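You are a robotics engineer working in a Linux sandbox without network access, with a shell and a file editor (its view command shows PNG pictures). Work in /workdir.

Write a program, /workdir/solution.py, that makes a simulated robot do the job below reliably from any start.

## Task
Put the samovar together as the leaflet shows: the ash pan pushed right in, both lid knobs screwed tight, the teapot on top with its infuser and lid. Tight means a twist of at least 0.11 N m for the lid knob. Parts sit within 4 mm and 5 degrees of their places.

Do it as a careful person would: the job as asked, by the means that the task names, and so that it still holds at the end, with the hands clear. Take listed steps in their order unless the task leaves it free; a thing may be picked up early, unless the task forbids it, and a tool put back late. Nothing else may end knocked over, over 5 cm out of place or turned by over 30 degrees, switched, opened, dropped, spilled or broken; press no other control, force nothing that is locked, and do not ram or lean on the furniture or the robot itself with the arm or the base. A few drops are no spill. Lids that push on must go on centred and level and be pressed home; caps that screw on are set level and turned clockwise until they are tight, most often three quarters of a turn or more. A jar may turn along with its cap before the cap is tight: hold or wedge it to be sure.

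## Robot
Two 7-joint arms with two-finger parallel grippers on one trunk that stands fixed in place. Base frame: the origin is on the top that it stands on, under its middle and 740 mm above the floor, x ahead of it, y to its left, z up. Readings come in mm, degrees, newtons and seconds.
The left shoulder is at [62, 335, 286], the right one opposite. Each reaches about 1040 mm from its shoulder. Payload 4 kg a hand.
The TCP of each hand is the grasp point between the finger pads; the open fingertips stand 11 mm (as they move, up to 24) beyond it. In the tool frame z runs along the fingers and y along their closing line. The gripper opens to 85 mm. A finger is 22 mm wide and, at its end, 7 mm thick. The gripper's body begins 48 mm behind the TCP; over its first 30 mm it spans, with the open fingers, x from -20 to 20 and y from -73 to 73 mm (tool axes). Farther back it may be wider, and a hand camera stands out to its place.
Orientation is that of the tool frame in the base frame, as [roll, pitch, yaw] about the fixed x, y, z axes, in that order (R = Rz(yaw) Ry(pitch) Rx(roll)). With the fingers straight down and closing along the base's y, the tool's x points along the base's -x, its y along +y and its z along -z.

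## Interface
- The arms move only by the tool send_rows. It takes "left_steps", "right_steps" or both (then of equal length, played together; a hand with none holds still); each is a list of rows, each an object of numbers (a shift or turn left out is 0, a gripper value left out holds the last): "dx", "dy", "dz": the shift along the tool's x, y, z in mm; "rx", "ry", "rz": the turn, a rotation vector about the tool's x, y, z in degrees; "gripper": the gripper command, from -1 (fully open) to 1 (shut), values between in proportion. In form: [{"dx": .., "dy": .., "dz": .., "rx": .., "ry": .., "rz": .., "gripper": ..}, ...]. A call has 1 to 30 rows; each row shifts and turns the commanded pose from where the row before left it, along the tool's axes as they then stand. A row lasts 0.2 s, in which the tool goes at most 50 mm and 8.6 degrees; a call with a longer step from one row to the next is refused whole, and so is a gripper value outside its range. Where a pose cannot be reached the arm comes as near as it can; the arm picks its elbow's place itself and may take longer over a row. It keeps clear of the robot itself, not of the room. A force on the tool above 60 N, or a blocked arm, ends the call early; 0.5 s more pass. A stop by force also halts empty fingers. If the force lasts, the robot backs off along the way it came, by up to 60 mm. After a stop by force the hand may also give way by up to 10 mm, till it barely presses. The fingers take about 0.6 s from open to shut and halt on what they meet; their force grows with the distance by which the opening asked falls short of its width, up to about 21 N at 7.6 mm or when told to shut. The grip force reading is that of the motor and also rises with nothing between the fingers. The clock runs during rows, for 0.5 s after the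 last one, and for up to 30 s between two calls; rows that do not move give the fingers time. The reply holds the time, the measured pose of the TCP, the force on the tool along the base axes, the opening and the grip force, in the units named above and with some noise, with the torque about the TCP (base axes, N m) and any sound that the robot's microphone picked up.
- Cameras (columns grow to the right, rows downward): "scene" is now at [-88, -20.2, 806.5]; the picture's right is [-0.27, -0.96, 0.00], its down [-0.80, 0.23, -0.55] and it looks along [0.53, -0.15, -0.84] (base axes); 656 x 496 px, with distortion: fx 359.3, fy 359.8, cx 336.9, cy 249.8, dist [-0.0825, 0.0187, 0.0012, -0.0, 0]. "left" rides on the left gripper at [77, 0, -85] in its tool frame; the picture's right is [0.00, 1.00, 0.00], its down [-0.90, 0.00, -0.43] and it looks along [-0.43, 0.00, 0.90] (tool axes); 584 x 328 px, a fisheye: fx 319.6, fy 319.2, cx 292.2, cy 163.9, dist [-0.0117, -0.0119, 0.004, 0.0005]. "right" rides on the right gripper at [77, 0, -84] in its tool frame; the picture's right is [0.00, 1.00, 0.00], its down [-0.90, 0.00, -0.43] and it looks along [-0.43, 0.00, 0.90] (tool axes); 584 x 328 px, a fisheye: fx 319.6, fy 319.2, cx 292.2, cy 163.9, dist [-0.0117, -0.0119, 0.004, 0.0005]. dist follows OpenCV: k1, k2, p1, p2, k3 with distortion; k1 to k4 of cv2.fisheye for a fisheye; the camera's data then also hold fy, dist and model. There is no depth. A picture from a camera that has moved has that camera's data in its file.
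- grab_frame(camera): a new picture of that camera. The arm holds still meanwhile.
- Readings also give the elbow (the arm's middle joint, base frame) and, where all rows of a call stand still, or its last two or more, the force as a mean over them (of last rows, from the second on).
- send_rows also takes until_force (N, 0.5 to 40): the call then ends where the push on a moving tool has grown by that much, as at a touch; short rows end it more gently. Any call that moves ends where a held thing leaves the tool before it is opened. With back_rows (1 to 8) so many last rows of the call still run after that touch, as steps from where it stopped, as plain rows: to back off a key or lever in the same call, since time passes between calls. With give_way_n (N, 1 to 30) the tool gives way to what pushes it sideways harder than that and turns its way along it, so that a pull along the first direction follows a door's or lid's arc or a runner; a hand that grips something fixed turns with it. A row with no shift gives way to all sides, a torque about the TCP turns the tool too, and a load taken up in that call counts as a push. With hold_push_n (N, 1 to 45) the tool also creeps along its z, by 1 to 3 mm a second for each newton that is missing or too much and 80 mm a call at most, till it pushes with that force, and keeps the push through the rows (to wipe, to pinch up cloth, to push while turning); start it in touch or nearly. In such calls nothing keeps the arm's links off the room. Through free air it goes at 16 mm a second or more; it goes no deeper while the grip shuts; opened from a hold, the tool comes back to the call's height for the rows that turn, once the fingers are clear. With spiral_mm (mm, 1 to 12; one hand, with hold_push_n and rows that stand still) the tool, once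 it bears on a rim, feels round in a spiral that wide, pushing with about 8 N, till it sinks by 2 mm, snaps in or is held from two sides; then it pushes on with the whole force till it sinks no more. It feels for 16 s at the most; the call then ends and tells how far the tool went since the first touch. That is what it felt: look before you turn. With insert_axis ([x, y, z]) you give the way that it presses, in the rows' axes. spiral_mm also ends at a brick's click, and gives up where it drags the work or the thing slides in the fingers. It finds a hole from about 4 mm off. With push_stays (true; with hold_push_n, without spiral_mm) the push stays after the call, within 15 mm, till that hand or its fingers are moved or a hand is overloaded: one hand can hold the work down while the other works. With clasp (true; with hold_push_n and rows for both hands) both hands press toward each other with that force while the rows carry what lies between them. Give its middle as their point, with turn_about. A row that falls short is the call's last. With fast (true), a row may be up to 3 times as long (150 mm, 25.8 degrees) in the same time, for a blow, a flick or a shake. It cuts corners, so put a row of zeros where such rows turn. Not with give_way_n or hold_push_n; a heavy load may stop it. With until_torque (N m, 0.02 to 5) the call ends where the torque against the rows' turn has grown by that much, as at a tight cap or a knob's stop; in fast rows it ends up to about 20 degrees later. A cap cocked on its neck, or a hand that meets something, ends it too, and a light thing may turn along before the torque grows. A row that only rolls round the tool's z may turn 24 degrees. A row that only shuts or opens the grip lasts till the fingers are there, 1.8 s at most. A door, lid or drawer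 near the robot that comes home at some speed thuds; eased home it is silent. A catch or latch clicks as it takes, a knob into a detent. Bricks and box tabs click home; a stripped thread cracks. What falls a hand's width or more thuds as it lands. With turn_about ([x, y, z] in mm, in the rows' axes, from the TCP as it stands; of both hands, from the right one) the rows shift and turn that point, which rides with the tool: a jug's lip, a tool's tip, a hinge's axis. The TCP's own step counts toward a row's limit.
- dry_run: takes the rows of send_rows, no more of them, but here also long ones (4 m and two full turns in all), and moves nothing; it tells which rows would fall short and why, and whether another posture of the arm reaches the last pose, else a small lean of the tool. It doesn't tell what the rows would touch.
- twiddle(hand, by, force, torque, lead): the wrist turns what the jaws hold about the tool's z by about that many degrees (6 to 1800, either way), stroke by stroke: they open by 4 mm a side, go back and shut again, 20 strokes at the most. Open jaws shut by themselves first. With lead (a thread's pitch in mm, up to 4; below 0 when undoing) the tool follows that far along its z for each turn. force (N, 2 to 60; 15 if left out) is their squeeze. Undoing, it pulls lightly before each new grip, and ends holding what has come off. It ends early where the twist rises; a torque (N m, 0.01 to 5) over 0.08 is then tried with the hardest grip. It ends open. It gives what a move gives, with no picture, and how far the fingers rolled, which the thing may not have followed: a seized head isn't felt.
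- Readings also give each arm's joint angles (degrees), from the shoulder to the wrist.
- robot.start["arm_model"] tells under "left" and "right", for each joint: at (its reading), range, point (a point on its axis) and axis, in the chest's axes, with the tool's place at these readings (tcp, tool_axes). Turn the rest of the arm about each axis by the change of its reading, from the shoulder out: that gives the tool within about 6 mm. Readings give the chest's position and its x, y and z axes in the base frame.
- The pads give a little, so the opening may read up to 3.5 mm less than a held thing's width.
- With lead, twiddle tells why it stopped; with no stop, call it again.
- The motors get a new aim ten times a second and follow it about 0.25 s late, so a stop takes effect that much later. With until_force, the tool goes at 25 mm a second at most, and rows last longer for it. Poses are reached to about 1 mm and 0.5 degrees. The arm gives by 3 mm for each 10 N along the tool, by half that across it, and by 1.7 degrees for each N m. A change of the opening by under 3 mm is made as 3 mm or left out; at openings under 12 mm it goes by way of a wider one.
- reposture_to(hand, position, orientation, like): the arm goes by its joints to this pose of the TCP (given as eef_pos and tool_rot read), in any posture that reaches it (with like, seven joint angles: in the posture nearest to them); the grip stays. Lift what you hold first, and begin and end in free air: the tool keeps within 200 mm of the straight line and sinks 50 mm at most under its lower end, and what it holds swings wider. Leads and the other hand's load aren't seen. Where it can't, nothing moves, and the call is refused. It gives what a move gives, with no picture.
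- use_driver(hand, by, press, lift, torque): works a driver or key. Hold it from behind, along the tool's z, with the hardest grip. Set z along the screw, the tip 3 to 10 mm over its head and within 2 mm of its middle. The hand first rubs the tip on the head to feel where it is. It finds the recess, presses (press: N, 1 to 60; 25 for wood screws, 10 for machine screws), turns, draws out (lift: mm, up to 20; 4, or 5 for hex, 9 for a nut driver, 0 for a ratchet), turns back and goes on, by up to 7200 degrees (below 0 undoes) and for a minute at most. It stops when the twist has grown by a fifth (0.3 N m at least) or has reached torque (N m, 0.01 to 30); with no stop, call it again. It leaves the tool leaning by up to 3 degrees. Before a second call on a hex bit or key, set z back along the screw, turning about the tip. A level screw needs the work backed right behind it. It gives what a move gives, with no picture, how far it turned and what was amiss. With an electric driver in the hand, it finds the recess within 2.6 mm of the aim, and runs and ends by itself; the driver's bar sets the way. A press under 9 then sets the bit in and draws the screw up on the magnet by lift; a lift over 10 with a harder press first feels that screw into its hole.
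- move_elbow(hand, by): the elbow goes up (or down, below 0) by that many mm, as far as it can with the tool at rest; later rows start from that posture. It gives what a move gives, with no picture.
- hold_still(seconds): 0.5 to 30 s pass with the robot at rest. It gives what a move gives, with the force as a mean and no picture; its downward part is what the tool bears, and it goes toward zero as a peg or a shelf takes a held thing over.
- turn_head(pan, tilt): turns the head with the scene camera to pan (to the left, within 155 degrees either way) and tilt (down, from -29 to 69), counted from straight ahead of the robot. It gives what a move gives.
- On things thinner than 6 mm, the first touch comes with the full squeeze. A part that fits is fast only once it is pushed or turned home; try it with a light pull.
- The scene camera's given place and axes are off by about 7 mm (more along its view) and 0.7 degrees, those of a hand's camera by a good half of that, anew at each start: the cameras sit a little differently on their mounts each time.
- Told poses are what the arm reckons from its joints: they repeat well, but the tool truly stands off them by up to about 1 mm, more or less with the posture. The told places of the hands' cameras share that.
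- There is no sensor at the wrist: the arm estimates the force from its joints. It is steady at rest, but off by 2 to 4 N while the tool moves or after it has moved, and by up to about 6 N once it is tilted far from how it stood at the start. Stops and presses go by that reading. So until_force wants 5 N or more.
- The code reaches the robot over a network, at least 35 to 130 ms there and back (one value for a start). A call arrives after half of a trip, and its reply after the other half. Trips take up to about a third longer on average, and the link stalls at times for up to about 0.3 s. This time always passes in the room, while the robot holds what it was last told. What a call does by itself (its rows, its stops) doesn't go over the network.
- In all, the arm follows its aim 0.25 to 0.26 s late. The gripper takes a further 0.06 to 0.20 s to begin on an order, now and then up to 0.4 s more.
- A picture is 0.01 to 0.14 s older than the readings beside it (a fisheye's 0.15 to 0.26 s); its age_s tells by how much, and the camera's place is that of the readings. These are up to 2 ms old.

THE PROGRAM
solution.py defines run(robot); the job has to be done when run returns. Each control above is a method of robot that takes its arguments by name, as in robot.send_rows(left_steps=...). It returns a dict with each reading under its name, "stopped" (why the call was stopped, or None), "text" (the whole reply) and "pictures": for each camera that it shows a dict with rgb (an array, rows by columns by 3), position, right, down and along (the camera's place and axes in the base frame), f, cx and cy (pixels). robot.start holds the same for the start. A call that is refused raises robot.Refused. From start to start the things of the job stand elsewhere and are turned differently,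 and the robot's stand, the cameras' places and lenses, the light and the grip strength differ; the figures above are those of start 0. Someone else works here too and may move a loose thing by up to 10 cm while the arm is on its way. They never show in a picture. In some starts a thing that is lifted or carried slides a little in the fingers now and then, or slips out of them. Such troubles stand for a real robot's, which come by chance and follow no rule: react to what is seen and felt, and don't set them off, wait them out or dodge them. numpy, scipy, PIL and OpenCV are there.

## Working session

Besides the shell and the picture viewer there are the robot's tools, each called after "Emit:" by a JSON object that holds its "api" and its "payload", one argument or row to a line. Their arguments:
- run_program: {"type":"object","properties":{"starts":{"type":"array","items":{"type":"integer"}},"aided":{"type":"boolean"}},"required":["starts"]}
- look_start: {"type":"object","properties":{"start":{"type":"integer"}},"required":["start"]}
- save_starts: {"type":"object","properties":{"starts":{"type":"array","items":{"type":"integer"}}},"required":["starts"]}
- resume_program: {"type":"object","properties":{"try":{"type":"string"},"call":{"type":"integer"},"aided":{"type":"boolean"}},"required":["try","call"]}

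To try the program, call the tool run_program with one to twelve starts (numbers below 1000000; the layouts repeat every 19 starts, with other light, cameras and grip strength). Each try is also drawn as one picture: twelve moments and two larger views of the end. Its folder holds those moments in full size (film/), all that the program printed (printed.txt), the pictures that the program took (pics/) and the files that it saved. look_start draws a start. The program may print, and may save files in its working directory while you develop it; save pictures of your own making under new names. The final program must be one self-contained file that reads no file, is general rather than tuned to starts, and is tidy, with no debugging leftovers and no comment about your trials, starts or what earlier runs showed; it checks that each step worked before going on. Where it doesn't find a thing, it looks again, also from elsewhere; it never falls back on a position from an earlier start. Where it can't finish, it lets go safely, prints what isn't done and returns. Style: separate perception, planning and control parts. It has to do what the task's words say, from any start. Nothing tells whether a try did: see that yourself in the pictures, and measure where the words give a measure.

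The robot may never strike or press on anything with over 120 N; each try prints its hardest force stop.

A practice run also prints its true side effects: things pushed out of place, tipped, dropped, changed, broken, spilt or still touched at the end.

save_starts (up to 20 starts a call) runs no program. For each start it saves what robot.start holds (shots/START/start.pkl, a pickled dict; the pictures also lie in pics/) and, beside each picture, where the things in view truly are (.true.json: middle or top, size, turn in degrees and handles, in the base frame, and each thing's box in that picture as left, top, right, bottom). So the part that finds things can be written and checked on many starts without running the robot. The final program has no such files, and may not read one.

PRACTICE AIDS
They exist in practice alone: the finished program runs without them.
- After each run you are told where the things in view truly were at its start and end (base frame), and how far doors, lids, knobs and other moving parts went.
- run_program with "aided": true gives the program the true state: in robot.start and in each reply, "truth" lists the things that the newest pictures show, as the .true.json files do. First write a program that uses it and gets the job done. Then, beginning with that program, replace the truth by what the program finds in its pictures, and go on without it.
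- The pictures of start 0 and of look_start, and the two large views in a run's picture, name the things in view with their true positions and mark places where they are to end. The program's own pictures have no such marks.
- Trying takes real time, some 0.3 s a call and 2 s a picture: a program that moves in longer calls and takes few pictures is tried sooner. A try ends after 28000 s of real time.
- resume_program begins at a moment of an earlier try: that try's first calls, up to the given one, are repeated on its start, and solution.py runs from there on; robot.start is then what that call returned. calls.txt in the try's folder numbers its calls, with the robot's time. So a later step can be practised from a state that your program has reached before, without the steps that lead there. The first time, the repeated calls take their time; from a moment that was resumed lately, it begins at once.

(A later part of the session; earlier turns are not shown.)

```bash
cd /workdir && cat src/i_job.py
```

```text
from h_control import *  # DEV

# ======================================================================================
# The job
# ======================================================================================

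TWIST, TIGHT = 0.15, 0.12  # the twist that a knob is given, and the least that it has to take, in N m
TOLERANCE = 3.2, 3.7  # how far a part may seem to sit from its place, in mm and degrees
RATTLE = 1.0  # by how much the loose tap handle may turn while the other parts go on
LID_PLAY = 2.4  # how far the lid slides along with a knob before it turns
SLACK = 2.5  # how much sooner or later than expected a part may bear on its seat
PATIENCE = 20  # steps that are spent on one part at most
ABOVE_ALL = 360.0  # a height at which the tool clears everything on the table
POKES = [(0.0, 0.0)] + [(r * np.cos(a), r * np.sin(a)) for r in (1.3, 2.6) for a in np.radians([0, 180, 60, 240, 120, 300])]
SLOT_TRIES = [(0, 0.5), (0, 4), (3, 2), (-3, 2), (0, 8), (0, -3), (3, 7), (-3, 7), (0, 12), (6, 2), (-6, 2)]  # aside and up


@dataclass
class Load:
    """A part in the fingers. Its poses are in the tool's frame."""
    name: str
    grip: Grip
    taken: np.ndarray  # as it lay when the fingers shut
    held: np.ndarray  # as it lies now


def require(stopped):
    if stopped:
        raise Trouble(stopped)


def twist_told(stopped):
    """The twist that was reached, from the reason why the wrist stopped turning."""
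    figure = re.search(r"about ([\d.]+) N m", stopped)
    return TWIST if "torque asked for" in stopped else float(figure[1]) if figure else 0.0


def succeeds(step, *arguments):
    """Runs a step and tells whether it went through. The arithmetic can fail on a picture that shows too little."""
    try:
        step(*arguments)
    except (Trouble, ArithmeticError, LookupError, ValueError) as trouble:
        if not isinstance(trouble, Trouble): import traceback, sys; traceback.print_exc(file=sys.stdout)  # DEV
        print(f"Trouble: {trouble}")
        return False
    return True


class Job:
    def __init__(self, robot):
        self.rig, self.watcher = Rig(robot), Watcher()
        self.planner = Planner(self.rig.arms)
        self.hand, self.load = "left", None  # the working hand and what it holds
        self.at_rim = None  # the hand whose fingers are at the boiler's rim
        self.way_out = []  # tool poses through which the working hand gets back to free air
        self.done = set()  # the parts that were found to sit as they should
        self.tight = set()  # the knobs that have taken the full twist

    @property
    def world(self):
        return self.watcher.world

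    @property
    def undone(self):
        return [seat.name for seat in SEATS if seat.name not in self.done]

    def is_laden(self, hand):
        return self.load is not None and hand == self.hand

    # Getting about

    def park(self, hand):
        rig, q = self.rig, self.planner.parks[hand]
        if gap(rig.tool(hand), rig.arms[hand].tool_pose(q))[0] > 30:
            if "boiler" in self.watcher.lost and rig.tool(hand)[2, 3] < ABOVE_ALL:
                rig.feel(hand, moved(rig.aims[hand], (ABOVE_ALL - rig.tool(hand)[2, 3]) * Z), force=12)
            self.travel(q, hand)

    def make_room_for(self, hand):
        """Parks the other arm; this one too if it is in the way."""
        if not succeeds(self.park, other(hand)):
            self.park(hand)
            self.park(other(hand))

    def park_both(self):
        self.make_room_for(self.hand)
        self.park(self.hand)

    def use(self, hand):
        self.make_room_for(hand)
        self.hand = hand

    def surroundings(self, hand):
        """The world without the part in the hand, and the balls of the hand with that part."""
        balls = hand_balls(self.rig.opening(hand))
        if not self.is_laden(hand):
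            return self.world, balls
        return self.world.changed(**{self.load.name: None}), np.vstack([balls, load_balls(kind_of(self.load.name), self.load.held)])

    def travel(self, q, hand=None):
        rig, hand = self.rig, hand or self.hand
        world, balls = self.surroundings(hand)
        path = self.planner.route(world, hand, rig.posture(hand), q, balls, rig.posture(other(hand)), self.is_laden(hand))
        try:
            if path is None:
                raise Trouble(f"the {hand} arm finds no free way")
            for end in path:
                start = rig.posture(hand)
                for waypoint in np.linspace(start, end, int(np.abs(end - start).max() / 70) + 2)[1:]:
                    require(rig.swing_to(hand, waypoint))
        except Trouble:
            rig.arms[hand].shun(q)
            raise

    def roll_to(self, angle):
        """Turns the last joint to that angle, or as far towards it as there is room."""
        rig, hand = self.rig, self.hand
        world, balls = self.surroundings(hand)
        q = np.linspace(rig.posture(hand), np.append(rig.posture(hand)[:6], angle), 40)
        room = self.planner.room(world, hand, q, balls, rig.posture(other(hand)))
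        free = q[np.minimum.accumulate(room) > min(room[0] - 2, 8)]
        if abs(free[-1, 6] - q[0, 6]) > 5:
            require(rig.roll_to(hand, free[-1, 6]))

    def back_out(self):
        while self.way_out:
            self.rig.line(self.hand, self.way_out.pop())

    # Looking

    def look(self, camera=None):
        if self.load:
            self.world.things[self.load.name] = self.rig.tool(self.hand) @ self.load.held
        camera = camera or self.hand
        return self.watcher.picture(camera, self.rig.frame(camera), self.rig.bodies())

    def look_at(self, point, distance=300.0):
        """Takes a picture of a point with the empty hand that gets there best; None if there is no such hand."""
        views = {hand: not self.is_laden(hand) and self.planner.view(self.world, hand, point, distance, q)
                 for hand, q in self.rig.postures().items()}
        if not any(views.values()):
            return None
        hand = cheapest(views)
        self.make_room_for(hand)
        self.travel(views[hand].q, hand)
        return self.look(hand)

    def watch_samovar(self, hand, focus):
        """Measures the samovar with a hand's camera, again if it seems to be on the move."""
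        for _ in range(3):
            before, picture = self.world.things["boiler"], self.look(hand)
            if self.is_laden(hand):
                self.check_load(picture)
            self.watcher.follow_samovar(picture, focus)
            if gap(before, self.world.things["boiler"])[0] < 4:
                break
            self.rig.call("hold_still", seconds=1.0)

    def find_samovar(self):
        """Finds the samovar after it has moved, first from afar and then from above."""
        self.park_both()
        from_afar = self.watcher.sight_samovar(self.look("scene"))
        picture = self.look_at(self.world.top(), 200.0)
        if not (self.watcher.sight_samovar(picture) if picture else from_afar):
            raise Trouble("the samovar is nowhere to be seen")
        self.watcher.lost.discard("boiler")

    def get_bearings(self):
        """Finds the table, the wall and the boiler before the arms go anywhere."""
        rig, watcher = self.rig, self.watcher
        pictures = [self.look(camera) for camera in ("scene", *HANDS)]
        watcher.read_room(pictures)
        for angle in (70, -70, 0):
            if "boiler" in self.world.things and watcher.drawings > 4.5:
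                break
            for hand in HANDS:
                rig.line(hand, moved(rig.aims[hand], 45 * Z))
                rig.roll_to(hand, angle)
            pictures += [self.look(camera) for camera in (*HANDS, "scene")]
            watcher.read_room(pictures)
        if "boiler" not in self.world.things:
            raise Trouble("the boiler is nowhere to be seen")
        return pictures

    def calibrate(self, hand):
        """Views the boiler from two heights and two sides, and returns the pictures."""
        rig, point = self.rig, apply(self.world.things["boiler"], (0, 0, 180))
        view = self.planner.view(self.world, hand, point, 170.0, rig.posture(hand), 100.0)
        if not view:
            return []
        self.use(hand)
        self.travel(view.q)
        side = 1 if view.q[6] > 0 else -1
        self.roll_to(side * max(70, abs(view.q[6])))
        pictures = [self.look()]
        self.watcher.sight_boiler(pictures[0])
        self.roll_to(rig.posture(hand)[6] - 170 * side)
        pictures.append(self.look())
        self.watcher.sight_boiler(pictures[1])
        self.way_out = [rig.aims[hand]]
        require(rig.line(hand, rig.aims[hand] @ shift(z=100)))
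        pictures.append(self.look())
        self.roll_to(rig.posture(hand)[6] + 170 * side)
        pictures.append(self.look())
        self.way_out = [rig.aims[hand] @ shift(z=-60)]
        self.back_out()
        self.watcher.calibrate_hand(pictures)
        return pictures

    def survey(self):
        self.watcher = watcher = Watcher()
        pictures = self.get_bearings()
        self.planner.choose_parks(self.world, self.rig.postures())
        close = []
        for hand in HANDS:
            close += self.calibrate(hand)
        self.use(other(self.hand))
        pictures.append(self.look("scene"))
        watcher.world = self.world.changed(lid=None)
        heads = [picture for picture in pictures if picture.camera == "scene"]
        watcher.calibrate_head(heads)
        watcher.read_room(heads + close)
        watcher.review(heads[-1])
        for picture in close[0::4] + close[1::4]:
            watcher.review(picture)
        watcher.calibrate_head(heads)
        watcher.review(heads[-1])
        if watcher.drawings < 8:
            picture = self.look_at(self.world.middle("leaflet"), 330.0)
            watcher.read_room(heads + close + [picture] * bool(picture))
        self.planner.choose_parks(self.world, self.rig.postures())

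    def search(self, name, looks):
        """Looks at the likeliest places that have not been searched, till the thing is found."""
        for _ in range(looks):
            spot = self.watcher.spot_to_search(name) if name in self.watcher.missing() else None
            if spot is None:
                break
            picture = self.look_at(spot)
            if picture:
                self.watcher.review(picture)
            self.watcher.give_up_on(spot)

    # Handling

    def grip_pose(self, plan):
        """The tool's pose for the planned grip on the part as it now lies."""
        name, grip = plan.name, plan.grip
        if name in self.watcher.lost:
            raise Trouble(f"the {name} has gone")
        T = nearest_alike(kind_of(name), self.world.things[name], plan.pick.T @ inverse(grip.T)) @ grip.T
        distance, angle = gap(T, plan.pick.T)
        if distance > 20 or angle > 15 or swept_room(self.world, T[None], hand_balls(grip.spread))[0] < 0:
            raise Trouble(f"the {name} lies otherwise than planned")
        return T

    def grasp(self, plan):
        rig, watcher, hand, name, grip = self.rig, self.watcher, plan.hand, plan.name, plan.grip
        self.planner.tried[name].append(plan.pick.T)
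        self.use(hand)
        rig.open_to(hand, grip.spread)
        self.travel(plan.pick.q)
        pictures = [self.look()]
        watcher.review(pictures[0])
        T = self.grip_pose(plan)
        self.way_out = [T @ shift(z=-HOVER)]
        require(rig.line(hand, T @ shift(z=-50)) or rig.feel(hand, T @ shift(z=-28)))
        pictures.append(self.look())
        watcher.measure(pictures, name)
        T = self.grip_pose(plan)
        require(rig.line(hand, T @ shift(z=-20)))
        if rig.feel(hand, T, near=SLACK) and gap(rig.tool(hand), T)[0] > SLACK:
            raise Trouble(f"the fingers bear on something on their way to the {name}")
        rig.open_to(hand, 0)
        if abs(rig.opening(hand) - grip.width) > grip.give:
            rig.open_to(hand, grip.spread)
            watcher.lose(name)
            raise Trouble(f"the fingers missed the {name}")
        off = inverse(rig.tool(hand)) @ T
        held = shift(off[0, 3], 0, off[2, 3]) @ turn(Y, rotvec(off[:3, :3])[1]) @ inverse(grip.T)
        self.load, self.way_out = Load(name, grip, held, held), []
        self.world.fitted.discard(name)

    def take(self, plan):
        rig, hand = self.rig, plan.hand
        height = clearing_height(self.world, plan.name)
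        self.grasp(plan)
        self.way_out = [moved(rig.aims[hand], height * Z)]
        require(rig.line(hand, moved(rig.aims[hand], 15 * Z), 5) or rig.line(hand, self.way_out[0]))
        self.way_out = []

    def check_load(self, picture):
        """Finds out whether the part is still in the fingers, and how it lies there."""
        load, tool = self.load, self.rig.tool(self.hand)
        if self.rig.opening(self.hand) < 5:
            raise Trouble(f"the {load.name} slipped out")
        if not load.grip.blind:
            held = self.watcher.in_fingers(picture, load.name, tool, load.held)
            load.held = held if max(gap(held, load.taken)) > 2 else load.taken
            self.world.things[load.name] = tool @ load.held

    def tool_for(self, goal):
        """The tool's pose, near its present one, that brings the part in the fingers to a goal."""
        load = self.load
        return nearest_alike(kind_of(load.name), goal, self.rig.tool(self.hand) @ load.held) @ inverse(load.held)

    def let_go(self):
        """Opens the fingers and backs off; returns two pictures of the part."""
        rig, hand, load = self.rig, self.hand, self.load
        self.world.things[load.name] = rig.tool(hand) @ load.held
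        self.load, self.way_out = None, [rig.tool(hand) @ shift(z=-HOVER)]
        rig.open_to(hand, load.grip.spread)
        require(rig.line(hand, rig.aims[hand] @ shift(z=-28), 10))
        pictures = [self.look()]
        self.back_out()
        return pictures + [self.look()]

    def put_down(self, stance):
        """Sets the part in the fingers down on the table."""
        rig, hand, load = self.rig, self.hand, self.load
        goal = stance.T @ inverse(load.grip.T)
        self.travel(stance.q)
        self.check_load(self.look())
        T = self.tool_for(goal)
        self.way_out = [moved(T, LIFT * Z)]
        require(rig.line(hand, moved(T, 10 * Z)))
        rig.feel(hand, moved(T, -6 * Z), 1.5, 6, 10)
        pictures = self.let_go()
        T = pose([*self.world.things[load.name][:2, 3], goal[2, 3]], goal[:3, :3])
        self.world.things[load.name] = upright(T, 0.0) if angle_between(T[:3, 2], Z) < 30 else T
        self.watcher.fallen.add(kind_of(load.name))
        self.watcher.measure(pictures, load.name)

    def aim_at(self, seat):
        """Looks at the part in the fingers and at its seat; returns the tool's pose that seats it."""
        mouth = seat.place - np.multiply(seat.way, seat.depth * (seat.way[2] < 0))
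        self.watch_samovar(self.hand, apply(self.world.things["boiler"], mouth))
< truncated lines 338-350 >
... - seat.thread
            if -SLACK < short < guided:
                return
            require(rig.line(hand, moved(rig.aims[hand], max(3, seat.depth + 3 - seat.thread - short) * Z), 10))
            if short < 0:
                break
        self.done.discard(seat.on)
        self.watcher.lose("boiler")
        raise Trouble(f"the {seat.name} does not find its seat")

    def screw_on(self, seat, least=0.0):
        """Screws the knob on till it has twice been found tight. That needs so many degrees at least."""
        rig, hand, rolled, tight = self.rig, self.hand, 0.0, 0
        while tight < 2:
            stopped = rig.twiddle(hand, by=1200, torque=TWIST, lead=1.0, force=20)
            rolled, tight = rolled + max(rig.reading["fingers rolled"], 30), tight + 1 if stopped else 0
            if rolled >= least:
                self.world.threaded.add(seat.name)
            if rolled > 3000 or (stopped and twist_told(stopped) < TIGHT):
                raise Trouble(f"the knob does not get tight: {stopped}")
        if rolled < least:
            rig.twiddle(hand, by=-rolled - 200, lead=-1.0, force=40)
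            rig.open_to(hand, 0)
            self.back_out()
            raise Trouble("the knob binds")
        self.tight.add(seat.name)
        self.straighten_lid(seat)

    def straighten_lid(self, seat):
        """Turns back the lid that has come along with a knob, by shutting the fingers where that knob belongs."""
        rig, hand, world = self.rig, self.hand, self.world
        self.measure_seated(seat, [self.look()])
        boiler, tool = world.things["boiler"], rig.tool(hand)
        around = unit(np.cross(Z, boiler[:3, :3] @ seat.place))
        roll = (heading(tool[:3, 1]) - heading(around)) % 180 - 180 * (rig.posture(hand)[6] * rig.arms[hand].clockwise > 0)
        here, there = (moved(tool, (T - tool)[:3, 3] * (1, 1, 0)) for T in (world.things[seat.name], boiler @ PLACES[seat.name]))
        require(rig.line(hand, here))
        rig.open_to(hand, self.load.grip.spread)
        require(rig.line(hand, here @ turn(Z, roll)) or rig.line(hand, moved(there, LID_PLAY * around) @ turn(Z, roll), 4))
        rig.open_to(hand, 0)
        rig.line(hand, there @ turn(Z, roll))
        world.things.update({name: boiler @ PLACES[name] for name in world.fitted if kind_of(name) in ("lid", "knob")})

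    def reach_for_rim(self, hand, stance):
        for back in (45, 0):
            self.watch_samovar(hand, stance.T[:3, 3])
            T = self.world.things["boiler"] @ stance.on_boiler
            if gap(T, stance.T)[0] > 20:
                raise Trouble("the samovar stands elsewhere")
            self.at_rim = hand
            require(self.rig.feel(hand, T @ shift(z=-back)))

    def hold_rim(self, hand, stance):
        rig = self.rig
        rig.open_to(hand, RIM[0].spread)
        self.travel(stance.q, hand)
        if succeeds(self.reach_for_rim, hand, stance):
            rig.open_to(hand, 0)
        if abs(rig.opening(hand) - RIM[0].width) > 4:
            self.watcher.lose("boiler")
            raise Trouble("the fingers did not get hold of the boiler's rim")
        self.watcher.follow_turn(self.look(hand), apply(rig.aims[hand], (0, 0, 15)))

    def release_rim(self):
        hand, self.at_rim = self.at_rim, None
        if hand:
            self.rig.open_to(hand, RIM[0].spread)
            self.rig.line(hand, self.rig.aims[hand] @ shift(z=-HOVER))

    def shunt(self, hand, stance, course):
        """Slides the boiler over the table by its rim."""
        self.use(hand)
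        self.hold_rim(hand, stance)
        start = self.world.things["boiler"]
        any(self.rig.line(hand, start @ inverse(course[0]) @ T @ stance.on_boiler, 4, until_force=20) for T in course[1:])
        self.world.things.update(self.world.samovar(upright(self.rig.tool(hand) @ inverse(stance.on_boiler), 0.0)))
        self.release_rim()
        self.watcher.lose("boiler")

    def enter_slot(self, seat, T):
        """Feels the pan's nose into the slot, trying round about when it bears on the front; returns the aim that fitted."""
        rig, hand, (across, way) = self.rig, self.hand, self.world.goal(seat)[:3, :2].T
        for aside, lift in SLOT_TRIES:
            aim = moved(T, aside * across)
            require(rig.line(hand, moved(aim, lift * Z - (seat.depth + 4) * way), 5))
            rig.line(hand, moved(aim, lift * Z - (seat.depth - 9) * way), 1.5, until_force=5)
            if seat.depth - (aim - rig.tool(hand))[:3, 3] @ way > 3.2:
                return aim
            require(rig.line(hand, moved(rig.aims[hand], -6 * way), 5))
        self.watcher.lose("boiler")
        raise Trouble("the pan does not find its slot")

    def push_pan(self, seat, T):
        """Pushes the pan towards the tool pose T till it stops."""
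        rig, hand, way = self.rig, self.hand, self.world.goal(seat)[:3, 1]
        rim = rig.tool(self.at_rim)
        stages = [(45, 2.5, 30), (25, 4, 15), (6, 4, 12), (-25, 1.5, 8)]
        stages = [stage for stage in stages if (T - rig.aims[hand])[:3, 3] @ way > stage[0] + 5]
        for i, (short, step, force) in enumerate(stages):
            home = moved(T, (rig.tool(self.at_rim) - rim)[:3, 3] @ way * way)
            if rig.line(hand, moved(home, -short * way), step, until_force=force if i else 26):
                break
        self.world.things["boiler"] = moved(self.world.things["boiler"], (rig.tool(self.at_rim) - rim)[:3, 3] @ way * way)
        rig.line(hand, rig.tool(hand))
        if (self.tool_for(self.world.goal(seat)) - rig.tool(hand))[:3, 3] @ way > TOLERANCE[0]:
            raise Trouble("the pan sticks")

    def fit_pan(self, stance, seat):
        """Pushes the pan into its slot while the other hand holds the boiler."""
        rig, hand = self.rig, self.hand
        self.hold_rim(other(hand), stance.brace)
        self.way_out.append(moved(self.tool_for(self.world.goal(seat)), -(seat.depth + 10) * self.world.goal(seat)[:3, 1]))
        require(rig.line(hand, self.way_out[-1], 10))
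        self.push_pan(seat, self.enter_slot(seat, self.aim_at(seat)))

    def lower_in(self, T, seat):
        """Lowers a part on to its seat; a knob is screwed tight there."""
        rig, hand = self.rig, self.hand
        if seat.thread:
            if angle_between(T[:3, 2], -Z) > 3:
                raise Trouble("the knob has tilted in the fingers")
            require(rig.line(hand, moved(T, (seat.depth + 15) * Z)))
            self.roll_to(-150 * rig.arms[hand].clockwise)
            T = self.tool_for(self.world.goal(seat))
        require(rig.feel(hand, moved(T, (seat.depth + 6) * Z)))
        self.insert(seat, self.aim_at(seat))
        if seat.thread:
            self.screw_on(seat, 500)

    def fit_in(self, stance, seat):
        self.planner.tried[seat.name].append(stance.T)
        self.travel(stance.q)
        self.way_out = [self.rig.aims[self.hand]]
        T = self.aim_at(seat)
        if gap(T, stance.T)[0] > 40:
            raise Trouble("the samovar stands elsewhere")
        if seat.name == "pan":
            self.fit_pan(stance, seat)
        else:
            self.lower_in(T, seat)
        self.confirm(seat, self.let_go())

    def drive_home(self, seat):
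        """Takes hold of the pan or a knob where it sits, and pushes or screws it on."""
        plan = self.planner.transfer(self.world, seat.name, self.world.goal(seat), seat, self.rig.postures(), {}, set())
        if not plan:
            raise Trouble(f"the {seat.name} is out of reach")
        self.grasp(plan)
        if seat.thread:
            self.straighten_lid(seat)
            if seat.name not in self.tight:
                self.screw_on(seat)
        else:
            self.hold_rim(other(plan.hand), plan.place.brace)
            self.push_pan(seat, moved(self.rig.aims[plan.hand], -self.world.offset(seat)[1, 3] * self.world.goal(seat)[:3, 1]))
        self.confirm(seat, self.let_go())

    def measure_seated(self, seat, pictures):
        """Measures the samovar, and then a part at its seat."""
        self.world.fitted.discard(seat.name)
        try:
            self.watcher.follow_samovar(pictures[-1], self.world.goal(seat)[:3, 3])
        finally:
            self.world.fitted.add(seat.name)
        self.watcher.measure(pictures, seat.name)

    def sits_right(self, seat, pictures):
        """Tells whether a part is in its place. With a knob, the lid counts too; how that is turned shows from higher up."""
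        self.measure_seated(seat, pictures)
        for picture in self.look_twice_at(self.world.top(), (190.0, 150.0, 240.0)) if seat.thread else ():
            self.watcher.follow_samovar(picture)
        seats = [seat, SEAT_OF["lid"]] if seat.thread else [seat]
        limits = TOLERANCE[0], TOLERANCE[1] - RATTLE * (seat.name == "handle" and "insert" not in self.done)
        return all(np.less(gap(self.world.offset(each), np.eye(4)), limits).all() for each in seats)

    def confirm(self, seat, pictures):
        self.release_rim()
        if not self.sits_right(seat, pictures):
            raise Trouble(f"the {seat.name} does not sit right")
        self.done.add(seat.name)

    def note_drop(self):
        """Notes that the part has left the fingers: into its seat, or else to somewhere on the table."""
        name, world, self.load = self.load.name, self.world, None
        seat, place = SEAT_OF[name], world.things[name][:2, 3]
        miss = np.linalg.norm(world.goal(seat)[:2, 3] - place) if seat.on in world.samovar() else np.inf
        if 15 <= miss < 130:
            self.done.discard(seat.on)
        if miss < 15:
            self.watcher.suppose_seated(name, upright(world.things[name], seat.place[2]))
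        else:
            world.things[name] = resting(kind_of(name), (0, 0), *place)
            self.watcher.lose(name)

    def recover(self):
        """Gets the hands back to free air and empties them."""
        rig, hand, load = self.rig, self.hand, self.load
        if load:
            self.world.things[load.name] = rig.tool(hand) @ load.held
            if self.world.is_fast(SEAT_OF[load.name]):
                self.world.fitted.add(load.name)
                self.let_go()
            elif rig.opening(hand) < 5:
                self.note_drop()
        self.back_out()
        self.release_rim()
        if "boiler" in self.watcher.lost:
            self.find_samovar()
        if self.load:
            self.use(hand)
            load.grip = replace(load.grip, T=inverse(load.held))
            stance = self.planner.set_down(self.world, load.name, hand, load.grip, rig.posture(hand))
            if not stance:
                raise Trouble(f"there is no place to put the {load.name} down")
            self.put_down(stance)
            self.watcher.doubt(load.name)

    def locate(self, name):
        """Makes sure that it is known where the things on the table lie, this part above all."""
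        watcher = self.watcher
        watcher.review(self.look("scene"))
        for each in watcher.missing():
            self.search(each, 12 if each == name else 2)
        if name in watcher.missing():
            watcher.sight_on_samovar(self.look_twice_at(self.world.top(), (130.0, 180.0)), name)
        if name in watcher.missing():
            watcher.suppose_seated(name, self.world.goal(SEAT_OF[name]))
            raise Trouble(f"the {name} is nowhere on the table")

    def look_twice_at(self, point, distances=(100.0, 160.0, 220.0)):
        """Takes two close pictures of a point from different sides."""
        picture = next(filter(None, (self.look_at(point, distance) for distance in distances)), None)
        if not picture:
            raise Trouble("no camera gets close enough")
        self.hand = picture.camera
        angle = self.rig.posture(self.hand)[6]
        self.roll_to(angle - np.copysign(110, angle))
        return [picture, self.look()]

    def bring(self, seat):
        """Brings a part to its seat, or makes that easier."""
        question, well_seen = (self.world, seat, self.rig.postures()), self.watcher.grain[seat.name] < 0.8
        if shunt := self.planner.shunt(self.world, [SEAT_OF[name] for name in self.undone], self.rig.postures()):
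            self.shunt(*shunt)
        elif plan := self.planner.next_transfer(*question) or self.planner.make_way(*question) or (well_seen and self.planner.pluck(*question)):
            self.take(plan)
            if plan.seated:
                self.fit_in(plan.place, seat)
            else:
                self.put_down(plan.place)
        else:
            for picture in self.look_twice_at(self.world.middle(seat.name)):
                self.watcher.review(picture)
            raise Trouble(f"there is no way to bring the {seat.name} to its seat")

    def advance(self, seat):
        """Does one step towards getting a part on its seat."""
        name = seat.name
        if name in self.world.fitted:
            right = self.sits_right(seat, self.look_twice_at(apply(self.world.things[name], GRIPS[kind_of(name)][0].T[:3, 3])))
            if self.world.is_fast(seat):
                self.drive_home(seat)
            elif right:
                self.done.add(name)
        if name not in self.done:
            self.locate(name)
            self.bring(seat)

    def step(self, name):
        """Recovers from the last step and, unless that has undone an earlier part, goes on with this one."""
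        done = set(self.done)
        self.recover()
        if self.done == done:
            self.advance(SEAT_OF[name])

    def work_on(self):
        """Works on the first part that isn't done. It passes over one that is at its seat and can't be bettered."""
        tries = Counter()
        while names := [name for name in self.undone if tries[name] < PATIENCE or name not in self.world.fitted - self.watcher.supposed]:
            if tries[names[0]] == PATIENCE:
                break
            tries[names[0]] += 1
            succeeds(self.step, names[0])

    def assemble(self):
        """Fits the parts in the leaflet's order, and at last checks the loose tap handle once more."""
        if any(succeeds(self.survey) for _ in range(3)):
            self.work_on()
        if not self.undone:
            self.done.discard("handle")
            self.work_on()

    def lay_off(self):
        """Lowers the part in the fingers on to whatever is under it, and lets go."""
        rig, hand = self.rig, self.hand
        rig.feel(hand, moved(rig.aims[hand], -rig.tool(hand)[2, 3] * Z), force=6)
        self.let_go()

    def retire(self):
        """Empties the hands and gets them clear."""
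        if not succeeds(self.recover) and self.load:
            succeeds(self.lay_off)
        if self.planner.parks:
            succeeds(self.park_both)


def run(robot):
    job = Job(robot)
    job.assemble()
    job.retire()
    print("Not done: " + ", ".join(job.undone) if job.undone else "The samovar is assembled.")
```

```bash
cd /workdir && sed -n 334,352p src/i_job.py && cat src/f_watch.py
```

```text
    def aim_at(self, seat):
        """Looks at the part in the fingers and at its seat; returns the tool's pose that seats it."""
        mouth = seat.place - np.multiply(seat.way, seat.depth * (seat.way[2] < 0))
        self.watch_samovar(self.hand, apply(self.world.things["boiler"], mouth))
        return self.tool_for(self.world.goal(seat))

    def insert(self, seat, T):
        """Feels the part into its seat. Where it bears too soon, it has either slid in the fingers or met the seat's rim."""
        rig, hand = self.rig, self.hand
        stages = [(seat.depth + 3, 4)] + [(seat.depth - 6, 1.5), (4, 4.5)] * (seat.depth > 15) + [(seat.thread - 6, 1.5)]
        guided = np.clip(seat.depth - seat.thread - 4, SLACK, 11)  # from this height on it can only sink into place
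        for dx, dy in POKES:
            any(rig.feel(hand, moved(T, (dx, dy, height)), step, 6, seat.thread + SLACK - height) for height, step in stages)
            if abs(rig.tool(hand)[2, 3] - T[2, 3] - seat.thread) > SLACK:
                self.check_load(self.look())
                T = self.tool_for(self.world.goal(seat))
            short = rig.tool(hand)[2, 3] - T[2, 3] - seat.thread
            if -SLACK < short < guided:
                return
from f_vision import *  # DEV

NAMES = ["boiler", "block"] + [seat.name for seat in SEATS]
HAND_MOUNT = np.array([2.5, 2.5, 4.5, 0.4, 0.4, 0.4])
HEAD_MOUNT = np.array([6, 6, 9, 0.8, 0.8, 0.8])


class Watcher:
    """Keeps the world up to date from pictures."""

    def __init__(self):
        self.world = World()
        self.mounts, self.whites = {}, {}
        self.grain = {}  # for each thing, the size of a pixel where it was last measured
        self.lost, self.fallen, self.supposed = set(), set(), set()
        self.vacant = np.empty((0, 3))  # places where a thing was looked for in vain; only a close look may overrule that
        self.drawings = 0.0  # how many of the leaflet's drawings were made out
        self.spots = np.mgrid[-200:1200:35, -900:900:35, 12:13].reshape(3, -1).T.astype(float)
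        self.searched = np.zeros(len(self.spots), bool)

    def picture(self, camera, data, bodies):
        """A picture with the robot masked out. Each body holds an arm's balls, its tool's pose and its opening."""
        picture = Picture(camera, data, self.mounts.get(camera, np.eye(4)))
        for hand, (balls, tool, opening) in bodies.items():
            picture.hide_balls(balls[:14] if hand == camera else balls)
            if hand == camera:
                picture.tool, picture.opening = tool, opening
                if hand not in self.mounts:
                    self.mounts[hand] = shift_to_pads([picture])
                    picture.T = picture.told @ self.mounts[hand]
                picture.hide_fingers()
        if self.world.table is not None:
            picture.balance(self.world, self.whites.get(camera))
            self.whites[camera] = picture.white
        return picture

    def missing(self):
        return [name for name in NAMES[1:] if name not in self.world.things or name in self.lost]

    def note(self, picture, name, T):
        self.world.things[name] = T
        self.grain[name] = picture.pixel_size(self.world.middle(name))
        self.lost.discard(name)
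        self.supposed.discard(name)

    def doubt(self, name):
        """Has the next close look make out anew which way up a thing lies."""
        self.grain[name] = max(self.grain[name], 1.0)

    def lose(self, name):
        self.lost.add(name)
        self.world.fitted.discard(name)
        self.fallen.add(kind_of(name))
        self.searched[:] = False

    def suppose_seated(self, name, T):
        """Has the next look at a part's seat tell whether it is there, at about that pose."""
        self.world.things[name] = T
        self.world.fitted.add(name)
        self.supposed.add(name)
        self.lost.discard(name)

    def read_room(self, pictures):
        """Finds the table, the larger things, the leaflet and the wall."""
        world = self.world
        world.table = find_table([picture for picture in pictures if picture.camera == "scene"])
        for picture in pictures:
            picture.balance(world)
            wanted = [name for name in ("boiler", "lid") if name not in world.things]
            for name, T in discover(picture, world, wanted).items() if wanted else ():
                self.note(picture, name, T)
        self.drawings, world.things["leaflet"] = find_leaflet(pictures, world)
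        world.things["wall"] = wall_behind(world.table, world.things["leaflet"])

    def sight_boiler(self, picture):
        """Finds the boiler anew, before anything is fitted to it."""
        found = discover(picture, World(table=self.world.table), ["boiler"])
        if found and picture.pixel_size(found["boiler"][:3, 3]) < 0.8 * self.grain.get("boiler", np.inf):
            self.note(picture, "boiler", found["boiler"])
        return bool(found)

    def calibrate_hand(self, pictures):
        """Finds how a hand's camera sits on its mount from several views of the boiler, and which way that faces."""
        bare = World(table=self.world.table)
        mount = self.mounts[pictures[0].camera] @ shift_to_pads(pictures)
        for picture in pictures:
            picture.T = picture.told @ mount
            picture.hide_fingers()
        evidences = [Evidence(picture, bare) for picture in pictures]
        boiler = [Group(["boiler"], self.world.things["boiler"], (8, 8, 0, 0, 0, 5))]
        things = adjust(pictures, {"boiler": boiler[0].pivot}, boiler, (12, 6), HAND_MOUNT)
        T = best_facing(evidences, bare.changed(**things), things["boiler"])
        things = adjust(pictures, {"boiler": T}, boiler, (6, 4, 2), HAND_MOUNT)
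        if np.median([judge(picture, things, "boiler").quality for picture in pictures]) < 0.45:
            raise Trouble("the views of the boiler don't agree")
        self.mounts[pictures[0].camera] = inverse(pictures[0].told) @ pictures[0].T
        self.note(pictures[-1], "boiler", things["boiler"])

    def calibrate_head(self, pictures):
        """Finds how the scene camera sits from the things that the hands have seen; forgets what only it has seen."""
        picture, world = pictures[-1], self.world
        found = discover(picture, World(table=world.table), ["boiler"])
        if found:
            ways = [apply(T, (0, 0, 120)) - picture.eye for T in (found["boiler"], world.things["boiler"])]
            picture.T = pose(picture.eye, swing(*ways) @ picture.T[:3, :3])
        self.world = world = world.changed(**{name: None for name, grain in self.grain.items() if grain > 1.8})
        adjust([picture], world.things, [Group(list(set(NAMES) & set(world.things)), np.eye(4), np.zeros(6))], (6, 3, 2), HEAD_MOUNT)
        self.mounts["scene"] = inverse(picture.told) @ picture.T
        for each in pictures:
            each.T = each.told @ self.mounts["scene"]

    def review(self, picture):
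        """Checks the loose things that a picture shows, and looks in it for those that are missing."""
        world, absent, sought = self.world, set(), self.missing()
        if Faces(picture, {"boiler": world.things["boiler"]}, "boiler").share > 0.6:
            things, verdict = self.fit_samovar(picture, world)
            across = np.cross((things["boiler"] - world.things["boiler"])[:3, 3], unit(world.middle("boiler") - picture.eye))
            if verdict.share > 0.4 and (verdict.quality < 0.25 or np.linalg.norm(across) > 10):
                self.lose("boiler")
                raise Trouble("the samovar is not where it was")
        for name in set(NAMES[1:]) - {*world.fitted, *sought}:
            finer = self.grain[name] / picture.pixel_size(world.middle(name))
            if Faces(picture, world.things, name).share > (0.35 if finer > 1.5 else 0.6):
                things = adjust([picture], world.things, [level_group(world, name, 3, 4)], (4, 2))
                verdict = judge(picture, things, name)
                if world.middle(name)[2] > MOAT[2]:
                    verdict = verdict.tinged
                if verdict.quality < 0.3:
                    absent.add(name)
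                if name in absent or finer > 1.5 or (finer > 0.8 and not verdict.found):
                    sought.append(name)
                elif finer > 0.8:
                    self.note(picture, name, things[name])
        found = discover(picture, world.changed(**dict.fromkeys(sought)), sought, self.fallen) if sought else {}
        for name, T in found.items():
            middle = apply(T, SHAPES[kind_of(name)].centre)
            if picture.camera != "scene" or not (cdist([middle], self.vacant) < 20).any():
                alikes = [each for each in sought if kind_of(each) == kind_of(name)]
                name = min(alikes, key=lambda each: self.strangeness(each, middle, each in absent))
                self.note(picture, name, T)
                sought.remove(name)
        for name in absent.intersection(sought):
            self.vacant = np.vstack([self.vacant, world.middle(name)])
            self.lose(name)
        spots, rays = self.spots, unit(self.spots - picture.eye)
        distance = np.linalg.norm(spots - picture.eye, axis=1)
        self.searched |= picture.shows(spots) & (distance < 520) & (cast_all(world.things, picture.eye, rays)[0] > distance - 40)

    def strangeness(self, name, middle, absent):
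        """How unlikely it is that the thing seen there is the one of that name."""
        if name not in self.world.things:
            return 60.0
        distance = np.linalg.norm(middle - self.world.middle(name))
        return min(distance, 50.0) if absent or name in self.lost else distance

    def spot_to_search(self, name):
        """Where to look next for a thing; None when all of the table has been searched."""
        left = ~self.searched & (self.world.inside_table(self.spots) > 0)
        left &= self.world.changed(**{name: None}).room(self.spots[:, None], 0.0) > 5
        if not left.any():
            return None
        likely = self.world.middle(name if name in self.world.things else "boiler")
        spots = self.spots[left]
        worth = np.exp(-cdist(spots, spots, "sqeuclidean") / 130 ** 2) @ np.exp(-np.linalg.norm(spots - likely, axis=1) / 150)
        return spots[worth.argmax()]

    def give_up_on(self, spot):
        self.searched |= np.linalg.norm(self.spots - spot, axis=1) < 80

    def measure(self, pictures, name):
        """Measures a part from close by."""
        world, kind = self.world, kind_of(name)
        if kind == "lid" and "knob" not in map(kind_of, world.fitted):
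            world.things[name] = turned_to_studs(pictures, world.things[name])
        if name in world.fitted:
            return self.inspect(pictures, SEAT_OF[name])
        T = world.things[name]
        steady = T[2, 2] > 0.999 and abs(T[2, 3]) < 1
        group = Group([name], pose(world.middle(name)), (3, 3, 0, 0, 0, 6) if steady else (3, 3, 1.5, 3, 3, 6))
        things = adjust(pictures, world.things, [group], (6, 3, 2))
        if steady and kind == "handle":  # it is so short that the least disagreement between pictures would turn it
            things = adjust(pictures[-1:], things, [group], (3, 2))
        verdicts = [judge(picture, things, name) for picture in pictures]
        if world.middle(name)[2] > MOAT[2]:
            verdicts = [verdict.tinged for verdict in verdicts]
        if not any(verdict.found for verdict in verdicts) or any(v.share > 0.5 and v.quality < 0.3 for v in verdicts):
            self.lose(name)
            raise Trouble(f"the {kind} is not where it was")
        self.note(pictures[-1], name, things[name])

    def fit_samovar(self, picture, world, focus=None):
        """The things of a world with its samovar laid on the picture, most closely about a point, and how well it lies."""
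        names = list(world.samovar())
        groups = [Group(names, world.things["boiler"], (5, 5, 0, 0, 0, 3))]
        for loose in world.fitted & {"lid", "teapot"}:
            play = 0.0 if "ring" in names else 0.5
            knobs = [name for name in world.fitted if SEAT_OF[name].thread and SEAT_OF[name].on == loose]
            groups.append(Group([loose, *knobs], world.things[loose], (play, play, 0, 0, 0, 4)))
        things = adjust([picture], world.things, groups, (7, 3))
        if focus is not None:
            things = adjust([picture], things, [Group(names, pose(focus), (0.7, 0.7, 0, 0, 0, 0), 45.0)], (2,))
        return things, judge_together(picture, things, names)

    def follow_samovar(self, picture, focus=None):
        """Measures the boiler and all that is fitted to it, if the picture shows enough of them."""
        things, verdict = self.fit_samovar(picture, self.world, focus)
        in_view = verdict.share > 0.28
        if in_view and verdict.refuted:
            self.lose("boiler")
            raise Trouble("the samovar is not where it was")
        if in_view or (verdict.edges > 0.5 and gap(things["boiler"], self.world.things["boiler"])[0] < 3):
            self.world.things.update(things)

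    def follow_turn(self, picture, point):
        """Measures how the samovar has turned about the point at which it was gripped."""
        names = list(self.world.samovar())
        things = adjust([picture], self.world.things, [Group(names, pose(point), (0.7, 0.7, 0, 0, 0, 3))], (7, 3, 2))
        if judge_together(picture, things, names).quality > 0.35:
            self.world.things.update(things)

    def sight_samovar(self, picture):
        """Looks for the samovar near where it was, and tells whether it was found."""
        world, T = self.world, self.world.things["boiler"]
        evidence = Evidence(picture, world.changed(**dict.fromkeys(world.samovar())))
        for step, count in (10, 14), (3, 6), (1.5, 3):
            T = moved(T, evidence.slide_group(world.samovar(T), step, count)[1])
        T = self.fit_samovar(picture, world.changed(**world.samovar(T)))[0]["boiler"]
        things, verdict = self.fit_samovar(picture, world.changed(**world.samovar(best_facing([evidence], world, T))))
        if verdict.found:
            world.things.update(things)
        return verdict.found

    def sight_on_samovar(self, pictures, name):
        """Looks for a part that has come to lie in the open boiler or on top of it."""
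        world = self.world.changed(**{name: None})
        trials = [(0.0, T, Group([name], pose(apply(T, SHAPES[kind_of(name)].centre)), (3, 3, 3, 5, 5, 5)))
                  for picture in pictures for T in poses_on_samovar(picture, world, kind_of(name))]
        merit, T = best_fit(pictures, world.things, name, trials)
        self.last = merit, T  # DEV
        if merit > 0.3 and np.mean([judge(picture, {**world.things, name: T}, name).tinged.quality for picture in pictures]) > 0.47:
            self.note(pictures[-1], name, T)

    def in_fingers(self, picture, name, tool, held):
        """How the part in the fingers lies in the tool's frame, given that it may have sunk or swung between them."""
        pads, T = frame(apply(tool, 15 * Z), tool[:3, 1], -Z), tool @ held
        sunk, swung = (Group([name], pads, (4, 0, 0.4, 4 * (name in ("lid", "teapot")), 0, angle)) for angle in (0, 8))
        trials = [(0.1 * bool(drop), moved(T, drop * pads[:3, 0]), sunk) for drop in (0, 5, 10, 15, -5)]
        trials += [(0.15 + 0.05 * bool(drop or angle), pads @ shift(drop) @ turn(Z, angle) @ inverse(pads) @ T, swung)
                   for drop in (0, 6) for angle in (0, 12, -12, 25, -25)]
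        merit, seen = best_fit([picture], self.world.things, name, trials, 0.8)
        return inverse(tool) @ seen if merit > 0.35 else held

    def inspect(self, pictures, seat):
        """Measures a part at its seat, as level if that explains the pictures."""
        world, name = self.world, seat.name
        goal, pivot = world.goal(seat), pose(world.middle(name))
        T, level = upright(world.things[name], goal[2, 3]), Group([name], pivot, (2, 2, 0, 0, 0, 4))
        if name == "pan":
            starts = [goal @ shift(y=-out) for out in range(0, 60, 6)]
        elif name in world.threaded:
            starts = [world.things["lid"] @ turn(Z, yaw) @ inverse(world.things["lid"]) @ goal for yaw in range(16, -70, -8)]
        elif REPEATS[kind_of(name)] < ROUND:
            starts = [T @ turn(Z, sign * yaw) for yaw in (4, 8, 13, 20) for sign in (1, -1)]
        else:
            starts = [goal]
        merit, T = best_fit(pictures, world.things, name, [(0.0, T, level)] + [(0.03, each, level) for each in starts], 0.85)
        anyhow = Group([name], pivot, (2, 2, 2, 4, 4, 4))
        askew = best_fit(pictures, world.things, name, [(0.15, each, anyhow) for each in (T, moved(goal, 5 * Z), world.things[name])], 0.85)
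        merit, T = max((merit, T), askew, key=first)
        if merit < (seat.proof if name in self.supposed else 0.2):
            self.lose("boiler" if name in world.threaded else name)
            raise Trouble(f"the {name} is not at its seat")
        self.note(pictures[-1], name, T)
        if seat.thread and world.is_fast(seat):
            world.turn_lid_with(seat)
```

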